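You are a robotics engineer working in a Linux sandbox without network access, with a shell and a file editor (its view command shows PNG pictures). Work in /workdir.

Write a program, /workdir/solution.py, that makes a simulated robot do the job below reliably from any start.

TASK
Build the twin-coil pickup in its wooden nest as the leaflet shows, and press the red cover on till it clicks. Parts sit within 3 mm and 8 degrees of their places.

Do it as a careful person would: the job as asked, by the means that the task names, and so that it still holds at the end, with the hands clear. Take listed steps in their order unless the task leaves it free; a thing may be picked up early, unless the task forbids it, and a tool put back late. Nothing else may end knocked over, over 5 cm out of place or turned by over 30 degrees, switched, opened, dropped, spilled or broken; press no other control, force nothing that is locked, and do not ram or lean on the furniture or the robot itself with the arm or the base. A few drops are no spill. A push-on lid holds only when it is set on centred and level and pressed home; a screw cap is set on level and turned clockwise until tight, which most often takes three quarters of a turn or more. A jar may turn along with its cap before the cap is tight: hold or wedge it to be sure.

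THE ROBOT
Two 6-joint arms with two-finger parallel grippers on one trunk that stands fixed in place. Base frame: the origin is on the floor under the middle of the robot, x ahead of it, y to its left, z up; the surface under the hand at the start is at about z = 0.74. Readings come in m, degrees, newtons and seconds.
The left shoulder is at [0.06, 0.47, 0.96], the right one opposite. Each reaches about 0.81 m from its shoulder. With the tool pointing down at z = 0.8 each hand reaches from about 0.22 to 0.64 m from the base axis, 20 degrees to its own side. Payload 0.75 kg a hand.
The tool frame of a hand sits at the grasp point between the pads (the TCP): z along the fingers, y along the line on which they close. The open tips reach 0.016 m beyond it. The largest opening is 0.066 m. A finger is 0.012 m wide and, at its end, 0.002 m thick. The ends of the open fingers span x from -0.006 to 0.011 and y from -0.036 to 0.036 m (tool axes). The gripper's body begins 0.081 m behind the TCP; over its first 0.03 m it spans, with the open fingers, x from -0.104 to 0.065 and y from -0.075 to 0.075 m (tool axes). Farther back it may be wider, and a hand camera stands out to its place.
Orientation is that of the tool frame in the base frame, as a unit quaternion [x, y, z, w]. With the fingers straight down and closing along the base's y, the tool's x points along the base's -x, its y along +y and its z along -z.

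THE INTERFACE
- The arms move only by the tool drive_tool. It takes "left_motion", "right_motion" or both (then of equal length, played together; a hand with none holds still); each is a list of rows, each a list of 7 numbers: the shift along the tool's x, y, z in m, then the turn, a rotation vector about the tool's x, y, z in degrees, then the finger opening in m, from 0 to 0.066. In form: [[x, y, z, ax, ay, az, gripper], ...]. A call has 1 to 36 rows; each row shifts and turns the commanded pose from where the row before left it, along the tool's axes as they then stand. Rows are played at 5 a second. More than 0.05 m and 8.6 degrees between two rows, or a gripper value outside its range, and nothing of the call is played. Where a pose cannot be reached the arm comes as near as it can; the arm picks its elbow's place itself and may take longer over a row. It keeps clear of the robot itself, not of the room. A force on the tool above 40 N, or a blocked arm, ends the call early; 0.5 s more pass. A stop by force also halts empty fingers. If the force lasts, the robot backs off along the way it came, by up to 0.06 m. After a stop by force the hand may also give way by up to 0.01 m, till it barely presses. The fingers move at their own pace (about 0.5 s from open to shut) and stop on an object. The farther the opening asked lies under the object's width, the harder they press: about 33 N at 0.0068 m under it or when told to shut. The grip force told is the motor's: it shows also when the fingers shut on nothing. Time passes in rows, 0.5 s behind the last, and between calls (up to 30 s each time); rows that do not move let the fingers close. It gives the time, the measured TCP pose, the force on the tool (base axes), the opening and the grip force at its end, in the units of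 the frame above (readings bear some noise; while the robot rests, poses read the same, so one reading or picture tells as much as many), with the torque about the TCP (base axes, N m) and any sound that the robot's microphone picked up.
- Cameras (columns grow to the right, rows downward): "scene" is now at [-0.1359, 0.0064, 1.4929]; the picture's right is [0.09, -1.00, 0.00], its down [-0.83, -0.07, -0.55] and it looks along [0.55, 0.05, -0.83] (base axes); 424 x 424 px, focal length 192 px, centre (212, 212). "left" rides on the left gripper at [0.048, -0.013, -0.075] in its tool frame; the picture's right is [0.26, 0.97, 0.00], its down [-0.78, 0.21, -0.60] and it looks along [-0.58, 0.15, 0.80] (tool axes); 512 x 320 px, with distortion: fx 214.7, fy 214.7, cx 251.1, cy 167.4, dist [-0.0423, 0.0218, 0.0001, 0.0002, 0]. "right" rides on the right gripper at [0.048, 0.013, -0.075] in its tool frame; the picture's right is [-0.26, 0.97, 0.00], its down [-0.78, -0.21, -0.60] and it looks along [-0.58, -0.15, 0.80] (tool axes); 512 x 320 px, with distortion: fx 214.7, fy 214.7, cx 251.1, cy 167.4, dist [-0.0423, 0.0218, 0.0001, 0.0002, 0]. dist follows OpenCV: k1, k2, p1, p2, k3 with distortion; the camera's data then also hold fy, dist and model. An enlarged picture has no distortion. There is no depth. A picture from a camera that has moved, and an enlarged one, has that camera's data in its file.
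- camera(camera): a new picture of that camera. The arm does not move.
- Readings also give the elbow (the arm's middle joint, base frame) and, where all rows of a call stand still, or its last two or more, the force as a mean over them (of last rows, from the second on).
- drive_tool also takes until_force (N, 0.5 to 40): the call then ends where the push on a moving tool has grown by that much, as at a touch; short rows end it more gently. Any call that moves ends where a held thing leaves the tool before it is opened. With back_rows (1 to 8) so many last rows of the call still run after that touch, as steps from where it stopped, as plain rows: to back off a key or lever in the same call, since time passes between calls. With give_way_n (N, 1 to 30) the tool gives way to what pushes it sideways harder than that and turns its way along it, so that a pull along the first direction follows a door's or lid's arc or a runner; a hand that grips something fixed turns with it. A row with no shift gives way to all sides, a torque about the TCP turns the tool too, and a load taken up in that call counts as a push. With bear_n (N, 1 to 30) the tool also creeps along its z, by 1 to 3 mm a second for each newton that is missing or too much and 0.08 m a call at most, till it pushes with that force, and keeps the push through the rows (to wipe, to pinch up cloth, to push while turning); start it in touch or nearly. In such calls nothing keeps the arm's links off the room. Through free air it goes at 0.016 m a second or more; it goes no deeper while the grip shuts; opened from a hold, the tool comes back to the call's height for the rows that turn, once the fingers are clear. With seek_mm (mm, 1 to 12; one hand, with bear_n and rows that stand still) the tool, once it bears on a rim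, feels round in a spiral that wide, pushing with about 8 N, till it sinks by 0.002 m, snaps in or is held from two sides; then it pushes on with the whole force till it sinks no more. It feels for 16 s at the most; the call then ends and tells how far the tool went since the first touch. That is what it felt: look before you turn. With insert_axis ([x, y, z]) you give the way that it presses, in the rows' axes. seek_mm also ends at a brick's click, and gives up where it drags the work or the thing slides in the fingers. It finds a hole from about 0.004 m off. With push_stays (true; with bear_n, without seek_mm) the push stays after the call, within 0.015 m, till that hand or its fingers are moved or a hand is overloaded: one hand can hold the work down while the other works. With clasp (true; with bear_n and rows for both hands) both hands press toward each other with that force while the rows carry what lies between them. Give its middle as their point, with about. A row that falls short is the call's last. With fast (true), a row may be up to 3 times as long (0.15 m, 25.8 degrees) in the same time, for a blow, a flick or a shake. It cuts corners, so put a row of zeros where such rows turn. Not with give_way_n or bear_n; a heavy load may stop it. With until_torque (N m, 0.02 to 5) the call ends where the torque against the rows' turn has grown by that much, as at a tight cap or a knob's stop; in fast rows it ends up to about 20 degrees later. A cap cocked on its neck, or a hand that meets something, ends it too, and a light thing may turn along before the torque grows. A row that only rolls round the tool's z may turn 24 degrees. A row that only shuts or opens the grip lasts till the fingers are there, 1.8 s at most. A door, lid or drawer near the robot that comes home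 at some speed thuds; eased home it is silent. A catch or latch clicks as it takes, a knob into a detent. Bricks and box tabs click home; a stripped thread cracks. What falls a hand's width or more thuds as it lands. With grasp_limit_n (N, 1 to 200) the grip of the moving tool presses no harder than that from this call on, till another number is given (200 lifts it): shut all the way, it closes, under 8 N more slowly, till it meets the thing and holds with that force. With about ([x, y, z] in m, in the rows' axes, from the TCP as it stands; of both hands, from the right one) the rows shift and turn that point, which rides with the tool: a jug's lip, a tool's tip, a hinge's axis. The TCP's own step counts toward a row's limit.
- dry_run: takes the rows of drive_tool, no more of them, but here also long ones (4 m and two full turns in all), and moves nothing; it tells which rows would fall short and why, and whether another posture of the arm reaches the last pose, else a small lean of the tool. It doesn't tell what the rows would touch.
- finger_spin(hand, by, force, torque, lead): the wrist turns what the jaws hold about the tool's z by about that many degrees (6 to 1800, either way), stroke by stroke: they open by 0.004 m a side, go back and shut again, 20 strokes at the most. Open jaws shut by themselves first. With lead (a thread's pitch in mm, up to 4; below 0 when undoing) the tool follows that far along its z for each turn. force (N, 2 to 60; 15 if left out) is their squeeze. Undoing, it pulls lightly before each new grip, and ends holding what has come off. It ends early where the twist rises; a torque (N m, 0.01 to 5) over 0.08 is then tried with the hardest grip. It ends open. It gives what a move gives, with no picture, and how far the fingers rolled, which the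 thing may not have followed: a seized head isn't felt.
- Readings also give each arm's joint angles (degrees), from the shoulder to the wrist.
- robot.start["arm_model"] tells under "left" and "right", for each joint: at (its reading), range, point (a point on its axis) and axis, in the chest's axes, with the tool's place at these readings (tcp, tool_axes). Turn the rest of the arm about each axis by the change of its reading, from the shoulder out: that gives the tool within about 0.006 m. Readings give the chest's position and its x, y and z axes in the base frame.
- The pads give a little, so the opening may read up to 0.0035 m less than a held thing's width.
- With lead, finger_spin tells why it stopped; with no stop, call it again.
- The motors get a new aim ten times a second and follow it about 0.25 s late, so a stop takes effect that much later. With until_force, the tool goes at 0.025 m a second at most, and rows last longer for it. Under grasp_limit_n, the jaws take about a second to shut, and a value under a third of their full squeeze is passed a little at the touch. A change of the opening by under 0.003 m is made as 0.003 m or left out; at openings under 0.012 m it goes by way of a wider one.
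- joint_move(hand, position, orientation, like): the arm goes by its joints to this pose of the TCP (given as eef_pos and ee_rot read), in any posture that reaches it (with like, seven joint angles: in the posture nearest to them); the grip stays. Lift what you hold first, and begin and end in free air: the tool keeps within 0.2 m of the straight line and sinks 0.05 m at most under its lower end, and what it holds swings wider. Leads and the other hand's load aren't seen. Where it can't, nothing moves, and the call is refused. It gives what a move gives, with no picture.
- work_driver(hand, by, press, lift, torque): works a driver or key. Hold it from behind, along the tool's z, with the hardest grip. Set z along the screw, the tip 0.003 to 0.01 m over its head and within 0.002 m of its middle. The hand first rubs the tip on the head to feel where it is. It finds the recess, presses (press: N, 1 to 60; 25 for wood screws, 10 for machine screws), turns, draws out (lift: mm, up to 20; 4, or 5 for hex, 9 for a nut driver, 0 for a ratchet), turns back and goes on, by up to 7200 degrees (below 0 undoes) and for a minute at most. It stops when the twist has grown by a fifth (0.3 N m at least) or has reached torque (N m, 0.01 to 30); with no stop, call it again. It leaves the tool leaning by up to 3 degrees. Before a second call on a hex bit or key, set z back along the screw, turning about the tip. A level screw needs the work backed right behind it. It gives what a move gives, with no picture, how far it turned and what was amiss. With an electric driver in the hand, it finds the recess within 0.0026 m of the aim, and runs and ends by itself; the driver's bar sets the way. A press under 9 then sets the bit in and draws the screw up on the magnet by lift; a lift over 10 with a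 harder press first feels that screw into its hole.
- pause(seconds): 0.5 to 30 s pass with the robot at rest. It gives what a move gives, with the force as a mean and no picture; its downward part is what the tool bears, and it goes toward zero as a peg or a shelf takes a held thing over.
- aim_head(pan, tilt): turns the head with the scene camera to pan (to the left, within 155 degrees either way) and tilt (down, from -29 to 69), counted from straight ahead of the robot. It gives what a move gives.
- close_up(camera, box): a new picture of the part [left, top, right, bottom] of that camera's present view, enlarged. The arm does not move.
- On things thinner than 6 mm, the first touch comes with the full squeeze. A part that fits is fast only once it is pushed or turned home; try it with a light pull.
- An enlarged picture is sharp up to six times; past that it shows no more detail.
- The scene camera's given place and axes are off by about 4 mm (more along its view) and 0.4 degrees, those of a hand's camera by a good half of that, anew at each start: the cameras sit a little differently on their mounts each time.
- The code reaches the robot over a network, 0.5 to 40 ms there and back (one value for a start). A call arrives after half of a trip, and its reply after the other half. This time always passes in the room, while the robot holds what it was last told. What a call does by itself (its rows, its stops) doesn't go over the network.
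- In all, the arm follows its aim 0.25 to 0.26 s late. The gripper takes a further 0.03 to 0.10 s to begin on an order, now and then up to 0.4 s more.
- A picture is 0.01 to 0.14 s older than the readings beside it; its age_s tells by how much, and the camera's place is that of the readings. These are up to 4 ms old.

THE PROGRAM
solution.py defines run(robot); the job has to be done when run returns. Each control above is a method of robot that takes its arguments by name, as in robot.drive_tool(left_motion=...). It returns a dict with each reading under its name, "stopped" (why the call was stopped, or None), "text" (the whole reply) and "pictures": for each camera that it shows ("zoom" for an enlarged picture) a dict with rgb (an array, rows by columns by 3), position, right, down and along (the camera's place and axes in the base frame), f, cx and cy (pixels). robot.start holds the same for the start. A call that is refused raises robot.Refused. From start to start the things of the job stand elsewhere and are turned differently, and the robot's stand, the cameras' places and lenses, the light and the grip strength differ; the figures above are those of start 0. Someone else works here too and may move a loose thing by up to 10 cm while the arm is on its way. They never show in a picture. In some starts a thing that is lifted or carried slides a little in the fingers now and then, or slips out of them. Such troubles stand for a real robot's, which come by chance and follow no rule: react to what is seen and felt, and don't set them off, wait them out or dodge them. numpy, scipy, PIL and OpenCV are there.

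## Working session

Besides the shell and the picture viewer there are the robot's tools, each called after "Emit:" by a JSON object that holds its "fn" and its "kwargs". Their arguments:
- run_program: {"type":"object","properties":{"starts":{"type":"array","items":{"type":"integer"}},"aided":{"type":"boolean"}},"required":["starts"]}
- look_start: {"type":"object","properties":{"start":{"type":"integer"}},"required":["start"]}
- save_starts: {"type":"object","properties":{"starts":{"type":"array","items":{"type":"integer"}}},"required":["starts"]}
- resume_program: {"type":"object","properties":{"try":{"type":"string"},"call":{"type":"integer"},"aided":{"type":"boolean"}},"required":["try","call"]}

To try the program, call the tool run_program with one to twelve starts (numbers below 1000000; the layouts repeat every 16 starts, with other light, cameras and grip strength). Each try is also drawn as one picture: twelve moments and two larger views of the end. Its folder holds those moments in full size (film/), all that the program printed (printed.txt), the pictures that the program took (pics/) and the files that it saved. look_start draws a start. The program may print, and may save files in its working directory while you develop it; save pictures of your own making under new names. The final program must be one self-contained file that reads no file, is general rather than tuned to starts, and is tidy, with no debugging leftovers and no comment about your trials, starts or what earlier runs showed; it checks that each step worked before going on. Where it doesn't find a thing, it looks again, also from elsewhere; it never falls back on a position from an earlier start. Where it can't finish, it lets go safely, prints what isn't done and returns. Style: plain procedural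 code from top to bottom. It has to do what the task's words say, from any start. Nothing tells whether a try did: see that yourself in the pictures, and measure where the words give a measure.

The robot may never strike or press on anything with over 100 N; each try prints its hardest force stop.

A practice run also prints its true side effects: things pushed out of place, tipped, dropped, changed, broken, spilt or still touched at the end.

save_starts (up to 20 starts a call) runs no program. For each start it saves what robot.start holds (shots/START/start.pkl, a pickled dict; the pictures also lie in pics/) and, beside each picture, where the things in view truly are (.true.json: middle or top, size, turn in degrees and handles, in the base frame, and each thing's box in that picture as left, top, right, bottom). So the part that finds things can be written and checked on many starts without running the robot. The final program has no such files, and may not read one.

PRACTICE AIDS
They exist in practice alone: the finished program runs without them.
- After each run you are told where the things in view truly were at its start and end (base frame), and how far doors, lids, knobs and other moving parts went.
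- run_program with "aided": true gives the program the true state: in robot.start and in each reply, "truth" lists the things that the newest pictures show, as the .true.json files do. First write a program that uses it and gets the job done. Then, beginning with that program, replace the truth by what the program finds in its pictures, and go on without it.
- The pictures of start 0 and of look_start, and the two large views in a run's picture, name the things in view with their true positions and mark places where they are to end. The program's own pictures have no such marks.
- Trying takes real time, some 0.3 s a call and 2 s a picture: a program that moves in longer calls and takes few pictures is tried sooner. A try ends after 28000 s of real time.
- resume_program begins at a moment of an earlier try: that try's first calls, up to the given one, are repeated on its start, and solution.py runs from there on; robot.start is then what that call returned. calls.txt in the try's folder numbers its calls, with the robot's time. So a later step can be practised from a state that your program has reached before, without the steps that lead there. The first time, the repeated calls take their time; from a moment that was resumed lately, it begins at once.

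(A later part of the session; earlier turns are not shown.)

View /tmp/o3.png

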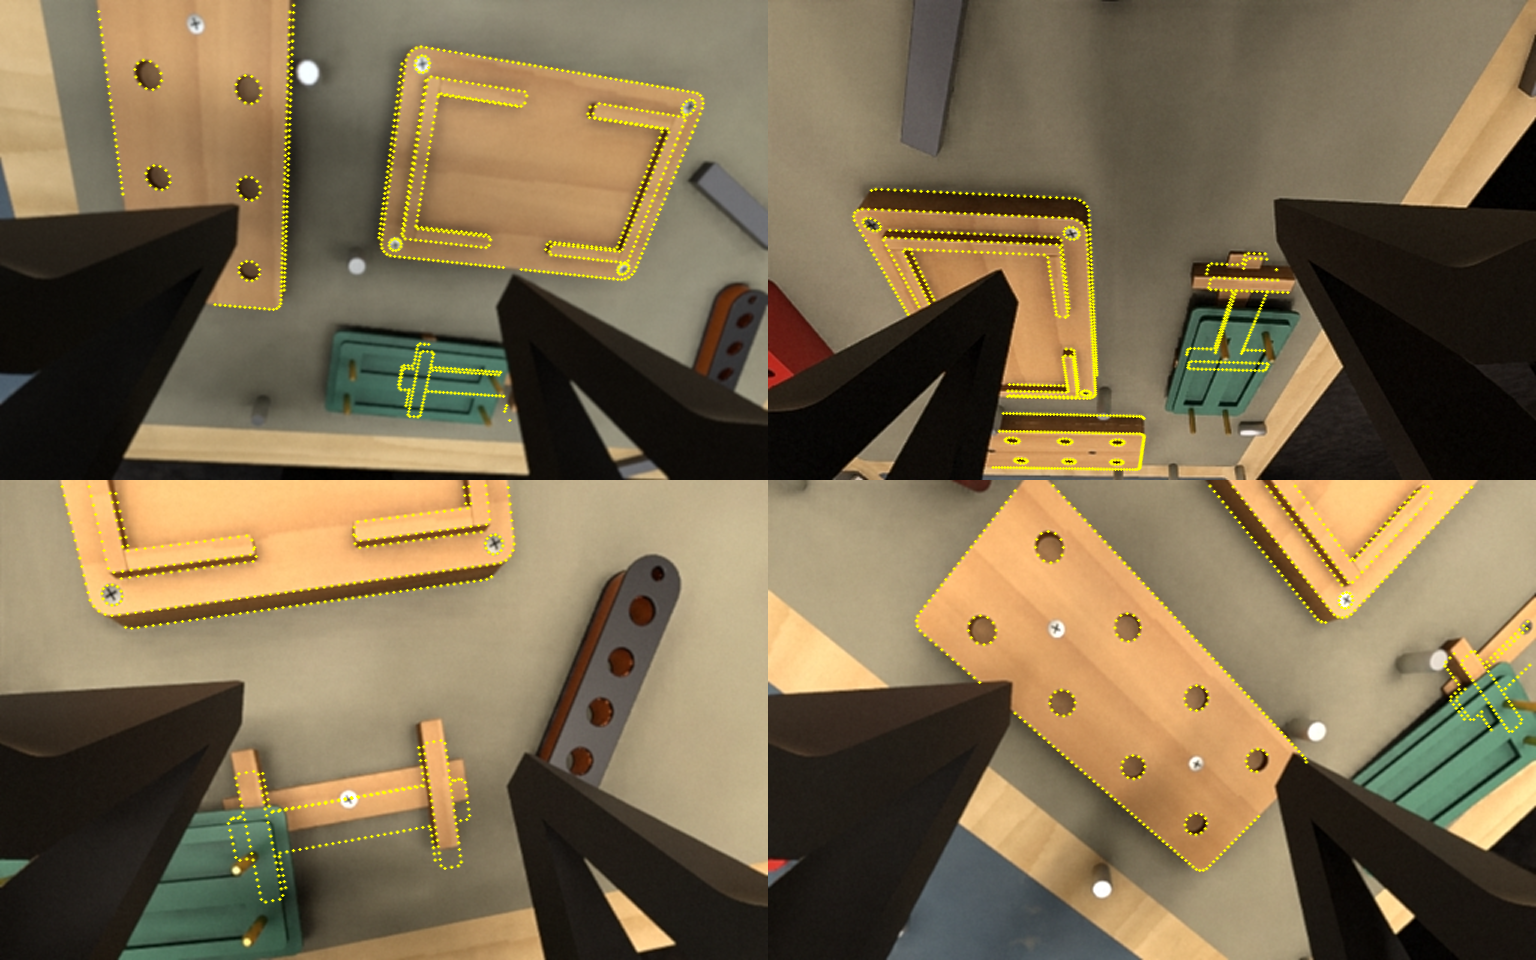

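```bash
cd /workdir; ls -la; ls src dev runs shots
```

```text
total 48
drwxr-xr-x  8 agent agent 4096 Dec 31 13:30 .
drwxr-xr-x 22 root  root  4096 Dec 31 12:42 ..
drwxr-xr-x  2 agent agent 4096 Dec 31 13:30 dev
-rw-r--r--  1 agent agent  622 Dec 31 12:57 mont.py
drwxr-xr-x  2 agent agent 4096 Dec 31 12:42 pics
drwxr-xr-x 28 agent agent 4096 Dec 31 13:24 runs
drwxr-xr-x 18 agent agent 4096 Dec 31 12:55 shots
-rw-r--r--  1 agent agent 5546 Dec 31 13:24 solution.py
drwxr-xr-x  2 agent agent 4096 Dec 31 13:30 src
drwxr-xr-x  3 agent agent 4096 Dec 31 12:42 start0
dev:
base.py
kin.py
meas.py

runs:
002_start1
003_start0
004_start1
004_start2
004_start3
004_start4
004_start5
004_start6
004_start7
004_start8
005_start0
005_start10
005_start11
005_start12
005_start13
005_start14
005_start15
005_start9
006_start0
007_start0
008_start0
008_start21
009_start0
010_start0
010_start11
010_start18

shots:
0
1
10
11
12
13
14
15
2
3
4
5
6
7
8
9

src:
a_geom.py
b_shapes.py
d_fit.py
```

```bash
cd /workdir; cat src/a_geom.py src/b_shapes.py src/d_fit.py
```

```text
"""Builds the twin-coil pickup: base, two magnets, two coils, eight pole pieces and the cover.

Things are found by colour and measured by fitting their edges to the pictures. The hand cameras
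also teach the program where the fingers truly are. Lengths are in m, poses are 4 x 4 matrices.
"""
import cv2
import numpy as np
from scipy import ndimage
from scipy.spatial.transform import Rotation

MM = 0.001
DEG = np.pi / 180
TABLE = 0.74
OPEN = 0.066
SIDE = {"left": 1.0, "right": -1.0}
OTHER = {"left": "right", "right": "left"}


# ---------------------------------------------------------------- poses

def shift(x=0.0, y=0.0, z=0.0):
    T = np.eye(4)
    T[:3, 3] = x, y, z
    return T


def turn(axis, angle):
    """Rotation about axis 0, 1 or 2."""
    T = np.eye(4)
    i, j = (axis + 1) % 3, (axis + 2) % 3
    T[i, i] = T[j, j] = np.cos(angle)
    T[j, i] = np.sin(angle)
    T[i, j] = -T[j, i]
    return T


def inverse(T):
    U = np.eye(4)
    U[:3, :3] = T[:3, :3].T
    U[:3, 3] = -T[:3, 3] @ T[:3, :3]
    return U


def to_pose(twist):
    """Pose from a shift and a rotation vector."""
    T = shift(*twist[:3])
    T[:3, :3] = cv2.Rodrigues(np.array(twist[3:], float))[0]
    return T


def to_twist(T):
    return np.r_[T[:3, 3], Rotation.from_matrix(T[:3, :3]).as_rotvec()]


def apply(T, points):
    return np.asarray(points) @ T[:3, :3].T + T[:3, 3]


def unit(v):
    return v / (np.linalg.norm(v, axis=-1, keepdims=True) + 1e-12)


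def yaw_of(T):
    return np.arctan2(T[1, 0], T[0, 0])


def tilt_of(T):
    return np.arccos(np.clip(T[2, 2], -1, 1))


def distance(A, B):
    return np.linalg.norm(A[:3, 3] - B[:3, 3])


# ---------------------------------------------------------------- the arms' kinematics

ELBOW_OFFSET, UPPER_ARM, FOREARM, HAND = 0.05955, 0.3, 0.3, 0.1997


def joint_frames(hand, q):
    """The frame behind each of the six joints, and last that of the tool."""
    s = -SIDE[hand]
    links = [shift(0.06, 0.47 * SIDE[hand], 0.96) @ turn(2, s * q[0]), turn(1, q[1]),
             shift(ELBOW_OFFSET, 0, UPPER_ARM) @ turn(1, q[2]), shift(z=FOREARM) @ turn(2, s * q[3]),
             turn(1, q[4]), turn(2, s * q[5]), shift(z=HAND)]
    frames = links[:1]
    for link in links[1:]:
        frames.append(frames[-1] @ link)
    return frames


def forward(hand, q):
    return joint_frames(hand, q)[-1]


def backward(hand, T):
    """Joint angles for a tool pose; a pose out of reach gives a stretched arm."""
    s = -SIDE[hand]
    w = T[:3, 3] - HAND * T[:3, 2] - [0.06, 0.47 * SIDE[hand], 0.96]
    a, b, d = np.hypot(ELBOW_OFFSET, UPPER_ARM), FOREARM, np.linalg.norm(w)
    crank = np.arctan2(ELBOW_OFFSET, UPPER_ARM)
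    waist = np.arctan2(w[1], w[0])
    shoulder = np.arccos(w[2] / d) - np.arccos(min(1, (a * a + d * d - b * b) / (2 * a * d))) - crank
    elbow = np.pi - np.arccos(max(-1, (a * a + b * b - d * d) / (2 * a * b))) + crank
    M = (turn(2, waist) @ turn(1, shoulder + elbow))[:3, :3].T @ T[:3, :3]
    return np.array([s * waist, shoulder, elbow, s * np.arctan2(M[1, 2], M[0, 2]),
                     np.arccos(np.clip(M[2, 2], -1, 1)), s * np.arctan2(M[2, 1], -M[2, 0])])


# ---------------------------------------------------------------- shapes of the things
# A shape has its origin in the middle of its underside and x along its length. It is made of
# edges (rows of point, tangent, and the normal of a face that must look at the camera),
# boxes (low and high corner) and upright rods (x, y, foot, top, radius). Sizes are given in mm.

def line(a, b, facing=(0, 0, 1), count=None):
    a, b = np.array(a, float), np.array(b, float)
    count = count or max(1, int(np.linalg.norm(b - a) / 2.5))
    t = (np.arange(count)[:, None] + 0.5) / count
    return np.hstack([(a + t * (b - a)) * MM, np.tile(unit(b - a), (count, 1)), np.tile(facing, (count, 1))])


def arc(x, y, z, radius, start=0, end=360, count=12, foot=False):
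    a = (start + (end - start) * (np.arange(count) + 0.5) / count) * DEG
    out = np.c_[np.cos(a), np.sin(a), 0 * a]
    facing = out if foot else np.tile([0, 0, 1], (count, 1))
    return np.hstack([([x, y, z] + radius * out) * MM, np.cross([0, 0, 1], out), facing])


def outline(length, width, radius, z, x=0.0, y=0.0, foot=0):
    """A rounded rectangle: a top edge, or the foot of an outer (1) or inner (-1) wall."""
    a, b = length / 2 - radius, width / 2 - radius
    edges = []
    for s in (1, -1):
        edges.append(line((x - a, y + s * width / 2, z), (x + a, y + s * width / 2, z), (0, s * foot, not foot)))
        if b > 1:
            edges.append(line((x + s * length / 2, y - b, z), (x + s * length / 2, y + b, z), (s * foot, 0, not foot)))
    for k, (sx, sy) in enumerate([(1, 1), (-1, 1), (-1, -1), (1, -1)] if radius else []):
        edges.append(arc(x + sx * a, y + sy * b, z, radius, 90 * k, 90 * k + 90, 2 + int(radius / 1.8), foot))
    return np.vstack(edges)


def block(length, width, radius, foot, top, x=0.0, y=0.0):
    return np.vstack([outline(length, width, radius, top, x, y), outline(length, width, radius, foot, x, y, 1)])


def box(length, width, foot, top, x=0.0, y=0.0):
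    return [(x - length / 2, y - width / 2, foot), (x + length / 2, y + width / 2, top)]


def shape(edges, boxes, rods=()):
    return {"edges": np.vstack(edges), "boxes": np.reshape(boxes, (-1, 2, 3)) * MM, "rods": np.reshape(rods, (-1, 5)) * MM}


# ---------------------------------------------------------------- fitting shapes to pictures
# A view is a picture with the pose of its camera. A group is a list of (shape, pose) that move as one.

def project(view, points):
    """Pixel columns and rows of points, and their depth."""
    p = apply(inverse(view["pose"]), points)
    depth = np.maximum(p[..., 2:], 1e-4)
    return view["f"] * p[..., :2] / depth + view["centre"], depth[..., 0]


def box_planes(form, pose):
    """The boxes of a shape as sets of six planes; inside is where all of them are negative."""
    planes = np.zeros((len(form["boxes"]), 6, 4))
    planes[:, :3, :3], planes[:, 3:, :3] = np.eye(3), -np.eye(3)
    planes[:, :3, 3], planes[:, 3:, 3] = -form["boxes"][:, 1], form["boxes"][:, 0]
    return planes @ inverse(pose)


def hidden(points, eye, solids, grow):
    """Which points lie behind one of the solids, each grown by so much."""
    if not len(solids):
        return np.zeros(len(points), bool)
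    level = np.einsum("spk,nk->nsp", solids[..., :3], points) + solids[..., 3] - grow
    slope = np.einsum("spk,nk->nsp", solids[..., :3], eye - points) + 1e-12
    t = -level / slope
    enter = np.where(slope < 0, t, 0).max(axis=2)
    leave = np.where(slope > 0, t, 1).min(axis=2)
    return (np.maximum(enter, 0) < np.minimum(leave, 1)).any(axis=1)


def visible_edges(view, group, pose, screens=()):
    """Points and tangents, in the group's frame, of the edges that the view should show."""
    eye = view["pose"][:3, 3]
    edges, solids = [], [box_planes(form, at) for form, at in screens]
    for form, at in group:
        local_eye = apply(inverse(pose @ at), eye)
        own = [form["edges"]]
        for x, y, foot, top, radius in form["rods"] / MM:
            toward = local_eye[:2] / MM - [x, y]
            spread = np.arccos(min(1, radius / np.linalg.norm(toward)))
            if spread > 1:
                for a in np.arctan2(toward[1], toward[0]) + np.array([-spread, spread]):
                    u, v = x + radius * np.cos(a), y + radius * np.sin(a)
                    own.append(line((u, v, foot), (u, v, top), unit(local_eye), 8))
        own = np.vstack(own)
        own = own[np.sum(own[:, 6:] * unit(local_eye - own[:, :3]), axis=1) > 0.05]
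        edges.append(np.hstack([apply(at, own[:, :3]), own[:, 3:6] @ at[:3, :3].T]))
        solids.append(box_planes(form, pose @ at))
    edges = np.vstack(edges)
    uv, depth = project(view, apply(pose, edges[:, :3]))
    height, width = view["rgb"].shape[:2]
    edges = edges[(depth > 0.02) & (uv > 3).all(axis=1) & (uv < [width - 4, height - 4]).all(axis=1)]
    edges = edges[~hidden(apply(pose, edges[:, :3]), eye, view["fingers"], 0.8 * MM)]
    return edges[~hidden(apply(pose, edges[:, :3]), eye, np.vstack(solids), -0.15 * MM)]


def edge_pixels(view, edges, pose):
    """Where the edges fall in the picture, and their normals there."""
    uv = project(view, apply(pose, edges[:, :3]))[0]
    along = unit(project(view, apply(pose, edges[:, :3] + 1e-4 * edges[:, 3:]))[0] - uv)
    return uv, along[:, ::-1] * [1, -1]


def sample(image, uv):
    uv = uv.astype(np.float32)
    return cv2.remap(image, uv[..., 0], uv[..., 1], cv2.INTER_LINEAR, borderMode=cv2.BORDER_REPLICATE)


def match_edges(view, uv, normal, reach):
    """For each edge point, the offset along its normal to the likeliest step in colour, and its clearness."""
    span = int(2 * reach) + 3
    offsets = np.arange(-span, span + 1.0)
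    across = uv[:, None] + offsets[:, None] * normal[:, None]
    along = (normal[:, ::-1] * [-1, 1])[:, None]
    profile = sum(sample(view["colour"], across + k * along) for k in (-1.5, -0.5, 0.5, 1.5)) / 4
    step = np.linalg.norm(profile[:, 2:] - profile[:, :-2], axis=2) / 2
    before, here, after = step[:, :-2], step[:, 1:-1], step[:, 2:]
    where = offsets[2:-2] + np.clip((after - before) / (2 * np.maximum(2 * here - before - after, 1e-6)), -0.5, 0.5)
    contrast = here / (profile[:, 2:-2, 0] + 30)
    clear = np.where((here >= before) & (here > after), contrast ** 2 / (contrast ** 2 + 0.025 ** 2), 0)
    best = np.argmax(clear * (0.3 + contrast) * np.exp(-0.5 * (where / reach) ** 2), axis=1)
    rows = np.arange(len(uv))
    return where[rows, best], clear[rows, best]


def fit(view, group, pose, spread, start=None, screens=(), reach=5.0):
    """Moves the group onto the picture's edges.

    It is held to pose by spread (standard deviations of shift and turn, in its own axes). Returns the
    fitted pose, the share of its edge points that were found, and what the picture tells of each axis.
    """
    prior = np.diag(1 / np.square(spread))
    T = pose if start is None else start
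    for k, scale in enumerate(np.geomspace(reach, 1.2, 7)):
        if k in (0, 3):
            edges = visible_edges(view, group, T, screens)
            if len(edges) < 6:
                return T, 0.0, np.zeros((6, 6))
        uv, normal = edge_pixels(view, edges, T)
        offset, clear = match_edges(view, uv, normal, scale)
        to_camera = inverse(view["pose"]) @ T
        p = apply(to_camera, edges[:, :3])
        pull = np.c_[normal, -np.sum(normal * p[:, :2], axis=1) / p[:, 2]] * view["f"] / p[:, 2:] @ to_camera[:3, :3]
        J = np.hstack([pull, np.cross(edges[:, :3], pull)])
        away, delta = to_twist(inverse(pose) @ T), np.zeros(6)
        for _ in range(4):
            weight = clear / (1 + ((offset - J @ delta) / (0.8 * scale)) ** 2) ** 2 / scale
            information = J.T @ (weight[:, None] * J)
            delta = np.linalg.solve(information + prior, J.T @ (weight * offset) - prior @ away)
        T = T @ to_pose(delta)
    return T, np.mean(clear * (np.abs(offset - J @ delta) < 1.2)), information


def edge_maps(view, blur):
    """For eight directions, how surely an edge with that normal runs near each pixel."""
    smooth = cv2.GaussianBlur(view["colour"], (0, 0), 0.8)
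    gy, gx = np.gradient(smooth, axis=(0, 1))
    xx, xy, yy = (gx * gx).sum(2), (gx * gy).sum(2), (gy * gy).sum(2)
    power = (xx + yy) / (smooth[..., 0] + 30) ** 2
    clear = power / (power + 0.03 ** 2)
    twice = np.arctan2(2 * xy, xx - yy)
    kernel = np.ones((2 * int(blur) + 1,) * 2, np.uint8)
    maps = [clear * np.maximum(np.cos(twice - k * np.pi / 4), 0) ** 3 for k in range(8)]
    return np.array([cv2.GaussianBlur(cv2.dilate(m.astype(np.float32), kernel), (0, 0), 1 + blur / 2) for m in maps])


def search(view, group, pose, radius, yaws=(0.0,), screens=(), keep=3):
    """The best few poses, slid and turned in the group's own plane, to start a fit from."""
    edges = visible_edges(view, group, pose, screens)
    if len(edges) < 6:
        return [pose]
    edges = edges[::1 + len(edges) // 250]
    pixel = np.median(project(view, apply(pose, edges[:, :3]))[1]) / view["f"]
    pitch = max(2.5 * pixel, radius / 14)
    maps = edge_maps(view, pitch / pixel / 2)
    steps = np.arange(-int(radius / pitch) - 1, int(radius / pitch) + 2) * pitch
    slides = np.stack(np.meshgrid(steps, steps, [0.0], indexing="ij"), axis=-1)
    scores = []
    for yaw in yaws:
        T = pose @ turn(2, yaw)
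        normal = edge_pixels(view, edges, T)[1]
        way = np.round(np.arctan2(normal[:, 1], normal[:, 0]) / (np.pi / 8)).astype(int) % 8
        uv = np.round(project(view, apply(T, edges[:, :3]) + slides @ pose[:3, :3].T)[0]).astype(int)
        inside = np.clip(uv, 0, np.array(maps.shape[:0:-1]) - 1)
        scores.append((maps[way, inside[..., 1], inside[..., 0]] * (inside == uv).all(axis=-1)).mean(axis=-1))
    scores = np.array(scores)
    peaks = np.argwhere(scores == ndimage.maximum_filter(scores, 3))
    peaks = sorted(peaks, key=lambda p: -scores[tuple(p)])[:keep]
    return [pose @ shift(steps[i], steps[j]) @ turn(2, yaws[k]) for k, i, j in peaks]


def locate(view, group, pose, spread, radius, yaws=(0.0,), screens=()):
    """The best fit within radius of pose."""
    fits = [fit(view, group, pose, spread, start, screens) for start in [pose] + search(view, group, pose, radius, yaws, screens)]
    return max(fits, key=lambda f: f[1])
```

```bash
cd /workdir; cat dev/base.py dev/kin.py dev/meas.py mont.py
```

```text
import numpy as np, json, pickle, os, sys
from scipy.spatial.transform import Rotation as Rot
def down(yaw=0.,pitch=0.):
    return (Rot.from_euler('z',yaw,degrees=True)*Rot.from_euler('y',180+pitch,degrees=True)).as_matrix()
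class A:
    def __init__(s,robot):
        s.robot=robot; s.r=robot.start; s.cmd={h:s.pose(h) for h in('left','right')}; s.g={h:min(0.066,s.r[h+'_width']) for h in s.cmd}; s.log=[]
    def pose(s,h):
        return np.array(s.r[h+'_eef_pos'],float),Rot.from_quat(s.r[h+'_ee_rot']).as_matrix()
    def go(s,h,p=None,R=None,g=None,step=0.04,hold=0,**kw):
        p0,R0=s.cmd[h]; p=p0 if p is None else np.array(p,float); R=R0 if R is None else R
        if g is not None: s.g[h]=g
        rv=Rot.from_matrix(R0.T@R).as_rotvec()
        n=int(max(1,np.ceil(np.linalg.norm(p-p0)/step),np.ceil(np.degrees(np.linalg.norm(rv))/8)))
        rows=[];Rk=R0
        for k in range(n):
            rows.append([*(Rk.T@(p-p0)/n),*np.degrees(rv/n),s.g[h]]);Rk=Rk@Rot.from_rotvec(rv/n).as_matrix()
        rows+=[[0]*6+[s.g[h]]]*hold
        s.r=s.robot.drive_tool(**{h+'_motion':[[float(x) for x in r] for r in rows]},**kw); s.cmd[h]=(p,R)
        q,Q=s.pose(h)
        print(h[0],'t',s.r['time'],'cmd',np.round(p*1e3,1),'err',np.round((q-p)*1e3,1),'rot',np.round(Rot.from_matrix(Q@R.T).as_rotvec(degrees=True),1),'F',s.r[h+'_force'],'w',s.r[h+'_width'],s.r['stopped'] or '')
        return s.r
    def pic(s,h,box=None):
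        r=s.robot.camera(camera=h) if box is None else s.robot.close_up(camera=h,box=box)
        p=list(r['pictures'].values())[0]
        s.log.append(dict(h=h,pic=p,r={k:v for k,v in s.r.items() if k!='pictures'},truth=r.get('truth')))
        return r
    def save(s): pickle.dump(s.log,open('log.pkl','wb'))
SIDE = {'left': 1.0, 'right': -1.0}
def rz(a):
    c, s = np.cos(a), np.sin(a)
    return np.array([[c, -s, 0], [s, c, 0], [0, 0, 1.0]])
def ry(a):
    c, s = np.cos(a), np.sin(a)
    return np.array([[c, 0, s], [0, 1.0, 0], [-s, 0, c]])
def fk(h, q):
    s = -SIDE[h]
    R = rz(s*q[0]) @ ry(q[1]); p = np.array([0.06, 0.47*SIDE[h], 0.96]) + R @ [0.05955, 0, 0.3]
    R = R @ ry(q[2]); p = p + R @ [0, 0, 0.3]
    R = R @ rz(s*q[3]) @ ry(q[4]) @ rz(s*q[5])
    return p + R @ [0, 0, 0.1997], R
def ik(h, p, R):
    s = -SIDE[h]
    w = p - R[:, 2]*0.1997 - [0.06, 0.47*SIDE[h], 0.96]
    a = np.hypot(0.05955, 0.3); b = 0.3; off = np.arctan2(0.05955, 0.3); d = np.linalg.norm(w)
    q0 = np.arctan2(w[1], w[0])
    q1 = np.arctan2(np.hypot(w[0], w[1]), w[2]) - np.arccos((a*a+d*d-b*b)/(2*a*d)) - off
    q2 = np.pi - np.arccos((a*a+b*b-d*d)/(2*a*b)) + off
    M = (rz(q0) @ ry(q1+q2)).T @ R
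    return np.array([s*q0, q1, q2, s*np.arctan2(M[1,2], M[0,2]), np.arccos(M[2,2]), s*np.arctan2(M[2,1], -M[2,0])])
def qread(a,h):
    return np.radians(np.delete(a.r[h+'_joint angles'],2))
def playq(a,h,qs,**kw):
    p0,R0=a.cmd[h];rows=[]
    for q in qs:
        p,R=fk(h,q)
        rows.append([float(x) for x in [*(R0.T@(p-p0)),*Rot.from_matrix(R0.T@R).as_rotvec(degrees=True),a.g[h]]]);p0,R0=p,R
    a.r=a.robot.drive_tool(**{h+'_motion':rows},**kw);a.cmd[h]=(p0,R0)
    a.log.append(dict(h=h,q=qs[-1],r={k:v for k,v in a.r.items() if k!='pictures'}))
    return a.r
def goq(a,h,q,**kw):
    q0=ik(h,*a.cmd[h])
    T=[fk(h,q0+(q-q0)*k/10) for k in range(11)]
    n=int(np.ceil(10*max(max(np.linalg.norm(A[0]-B[0])/0.04,Rot.from_matrix(A[1].T@B[1]).magnitude()/np.radians(8)) for A,B in zip(T,T[1:]))+0.01))
    qs=[q0+(q-q0)*(k+1)/n for k in range(n)]+[q]*2
    for k in range(0,len(qs),36): r=playq(a,h,qs[k:k+36],**kw)
    return r
import pickle,sys
for f in 'a_geom b_shapes d_fit'.split(): exec(open(f'/workdir/src/{f}.py').read())
np.set_printoptions(precision=2,suppress=True,linewidth=170)
OPP=np.array([[.33,.34,.33],[1,-1,0],[-.5,-.5,1]],np.float32)
def mkview(p):
    C=np.eye(4);C[:3,:3]=Rotation.from_matrix(np.c_[p['right'],p['down'],p['along']]).as_matrix();C[:3,3]=p['position']
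    return dict(rgb=p['rgb'],colour=cv2.GaussianBlur(p['rgb'].astype(np.float32)@OPP.T,(0,0),0.6),f=p['f'],centre=np.array([p['cx'],p['cy']])-0.5,pose=C,fingers=np.zeros((0,6,4)))
def readpose(r,h):
    T=shift(*r[h+'_eef_pos']);T[:3,:3]=Rotation.from_quat(r[h+'_ee_rot']).as_matrix();return T
def draw(view,group,pose,im=None,col=(0,255,255),screens=(),s=2):
    if im is None: im=cv2.resize(view['rgb'][:,:,::-1],None,fx=s,fy=s,interpolation=cv2.INTER_CUBIC)
    e=visible_edges(view,group,pose,screens)
    for u in project(view,apply(pose,e[:,:3]))[0]: cv2.circle(im,tuple(np.round(((u+.5)*s-.5)*8).astype(int).tolist()),8,col,-1,cv2.LINE_AA,3)
    return im
def load(run): return [e for e in pickle.load(open(f'/workdir/runs/{run}/log.pkl','rb')) if 'pic' in e]
def bundle(items,build,P,free,iters=4,spread=None,log=True):
    """items: dicts(view,pose,key, +extra); build(P,item)->group. Poses shared by key. Refines P[free] and the poses."""
    for it in range(iters):
        scale=[3,2,1.3,1.2,1.2,1.2,1.2,1.2][it];n=len(free);H=np.eye(n)*1e-2;g=np.zeros(n);blk={};rr=[]
        for I in items:
            v,T=I['view'],I['pose'];e=visible_edges(v,build(P,I),T,I.get('screens',()))
            if len(e)<10: continue
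            uv,nr=edge_pixels(v,e,T);off,cl=match_edges(v,uv,nr,scale);cols=[]
            for k in free:
                for eps in (1e-5,-1e-5,0):
                    e2=visible_edges(v,build({**P,k:P[k]+eps},I),T,I.get('screens',()))
                    if len(e2)==len(e) and np.abs(e2-e).max()<1e-4: break
                cols.append(np.sum((project(v,apply(T,e2[:,:3]))[0]-uv)*nr,1)/(eps or 1))
            for k in range(6): cols.append(np.sum((project(v,apply(T@to_pose(np.eye(6)[k]*1e-6),e[:,:3]))[0]-uv)*nr,1)/1e-6)
            J=np.array(cols).T;w=cl/(1+(off/(0.8*scale))**2)**2;rr+=list(off[cl>.5])
            b=blk.setdefault(I['key'],[0,0,I]);b[0]=b[0]+J.T@(w[:,None]*J);b[1]=b[1]+J.T@(w*off)
        for b in blk.values():
            pr=np.diag(1/np.square(spread if spread is not None else [.1]*6));b[0][n:,n:]+=pr
            if 'prior' in b[2]: b[1][n:]-=pr@to_twist(inverse(b[2]['prior'])@b[2]['pose'])
            K=b[0][:n,n:]@np.linalg.inv(b[0][n:,n:]);H+=b[0][:n,:n]-K@b[0][n:,:n];g+=b[1][:n]-K@b[1][n:]
        d=np.linalg.solve(H,g)
        for k,x in zip(free,d): P[k]+=x
        for I in items:
            if I['key'] in blk:
                b=blk[I['key']];I['pose']=I['pose']@to_pose(np.linalg.solve(b[0][n:,n:],b[1][n:]-b[0][n:,:n]@d))
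    if log: print('med',np.round(np.median(np.abs(rr)),3),' '.join(f'{k}={P[k]:.3f}' for k in free))
F=dict(xc=3.7,w=5,k1=0.195,k2=0.35,m=0.095,t0=1.55,n=0.449,g0=0.0,zt=16.0)
def fing(P,g):
    E=[];d=30
    for s in (1,-1):
        y=g*500+P['g0'];a=P['xc']+P['w'];b=P['xc']-P['w'];z=P['zt'];inner=(0,-s,-0.07)
        E+=[line((a,s*(y+P['t0']),z),(a+P['k1']*d,s*(y+P['t0']+P['n']*d),z-d),(0,0,-1),12),line((b,s*y,z),(b-P['k2']*d,s*(y+P['m']*d),z-d),inner,12),line((a,s*y,z),(b,s*y,z),inner,6),
            line((a,s*y,z),(a+P['k1']*d,s*(y+P['m']*d),z-d),(0,0,-1),12)]
    return shape(E,[])

def finger_planes(opening):
    P=[]
    for s in (1,-1):
        y=opening/2/MM
        P.append([[0,0,1,-16],[0,0,-1,-70],[1,0,.22,-8.7-.22*16],[-1,0,.35,-1.3-.35*16],[0,-s,-.095,y+.095*16],[0,s,.45,-y-1.55-.45*16]])
        P.append([[0.45,0,1,31],[0,0,-1,-70],[1,0,0,-30],[-1,0,0,-25],[0,-s,0,y+4],[0,s,0,-y-26]])
    P=np.array(P,float);P[...,3]*=MM
    return P
K=dict(nl=140,nw=90,nr=6,nh=12,sx=63,sy=39,sr=3.5,il=109.6,iw=57.6,ww=6,wh=4,gap=33,rx=155,ry=0,rw=72,rl=160,rr=4,rh=13,hr=5.5,hx=20,hy=40,ty=125,tx=0,tc=34,tw=8,tl=48,th=10,ml=90,mw=16,mh=3)
def nest(P):
    h=P['nh'];t=h+P['wh'];a=P['il']/2;b=P['iw']/2;w=P['ww'];g=P['gap']/2
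    E=[block(P['nl'],P['nw'],P['nr'],0,h)];B=[box(P['nl']-3.6,P['nw']-3.6,0,h)]
    for s in (1,-1):
        B.append(box(w,2*(b+w),h,t,s*(a+w/2)))
        E+=[line((s*a,-b,t),(s*a,b,t)),line((s*a,-b,h),(s*a,b,h),(-s,0,0)),line((s*(a+w),-b-w,t),(s*(a+w),b+w,t)),line((s*(a+w),-b-w,h),(s*(a+w),b+w,h),(s,0,0))]
        for u in (1,-1):
            B.append(box(a-g,w,h,t,s*(a+g)/2,u*(b+w/2)))
            E+=[arc(s*P['sx'],u*P['sy'],h+.2,P['sr']),line((s*g,u*b,t),(s*a,u*b,t)),line((s*g,u*b,h),(s*a,u*b,h),(0,-u,0)),line((s*g,u*(b+w),t),(s*(a+w),u*(b+w),t)),line((s*g,u*(b+w),h),(s*(a+w),u*(b+w),h),(0,u,0)),line((s*g,u*b,t),(s*g,u*(b+w),t)),line((s*g,u*b,h),(s*g,u*(b+w),h),(-s,0,0))]
    return shape(E,B)
def rack(P):
    return shape([block(P['rw'],P['rl'],P['rr'],0,P['rh'])]+[arc(s*P['hx'],k*P['hy'],P['rh'],P['hr']) for s in(1,-1) for k in(-1.5,-.5,.5,1.5)],[box(P['rw']-2.4,P['rl']-2.4,0,P['rh'])])
def rest(P):
    return shape([block(P['tw'],P['tl'],0,0,P['th'],s*P['tc']) for s in(1,-1)]+[block(P['ml'],P['mw'],0,0,P['mh'])],[box(P['tw'],P['tl'],0,P['th'],s*P['tc']) for s in(1,-1)]+[box(P['ml'],P['mw'],0,P['mh'])])
def kit(P,I=None): return [(nest(P),np.eye(4)),(rack(P),shift(P['rx']*MM,P['ry']*MM)),(rest(P),shift(P['tx']*MM,P['ty']*MM))]
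import sys,cv2,numpy as np
# usage: mont.py out scale cols files...
out,sc,cols=sys.argv[1],float(sys.argv[2]),int(sys.argv[3])
ims=[cv2.imread(f) for f in sys.argv[4:]]
ims=[cv2.resize(i,None,fx=sc,fy=sc,interpolation=cv2.INTER_CUBIC if sc>1 else cv2.INTER_AREA) for i in ims]
h=max(i.shape[0] for i in ims);w=max(i.shape[1] for i in ims)
rows=(len(ims)+cols-1)//cols
M=np.zeros((rows*h,cols*w,3),np.uint8)
for k,i in enumerate(ims):
    M[k//cols*h:k//cols*h+i.shape[0],k%cols*w:k%cols*w+i.shape[1]]=i
    cv2.putText(M,sys.argv[4+k].split('/')[-1][:-4],(k%cols*w+3,k//cols*h+12),0,0.4,(0,255,255),1)
cv2.imwrite(out,M)
```

```bash
cd /workdir; ls runs/010_start0 runs/010_start0/pics | head -30; ls runs/005_start0 runs/005_start0/pics; ls /tmp/*.pkl /tmp/*.png | head -50; ls shots/0 shots/0/pics
```

```text
runs/010_start0:
calls.txt
film
film.png
log.pkl
out.txt
pics
printed.txt
solution.py

runs/010_start0/pics:
000_left.json
000_left.png
000_right.json
000_right.png
000_scene.json
000_scene.png
005_scene.json
005_scene.png
006_zoom.json
006_zoom.png
007_zoom.json
007_zoom.png
008_zoom.json
008_zoom.png
011_zoom.json
011_zoom.png
013_zoom.json
013_zoom.png
015_zoom.json
runs/005_start0:
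calls.txt
film
film.png
pics
printed.txt
solution.py
truth.json

runs/005_start0/pics:
000_left.json
000_left.png
000_right.json
000_right.png
000_scene.json
000_scene.png
003_scene.json
003_scene.png
004_zoom.json
004_zoom.png
005_zoom.json
005_zoom.png
006_zoom.json
006_zoom.png
/tmp/items.pkl
/tmp/lay0.png
/tmp/lay1.png
/tmp/m1.png
/tmp/m2.png
/tmp/o1.png
/tmp/o2.png
/tmp/o3.png
shots/0:
pics
start.pkl

shots/0/pics:
000_left.json
000_left.png
000_left.true.json
000_right.json
000_right.png
000_right.true.json
000_scene.json
000_scene.png
000_scene.true.json
```

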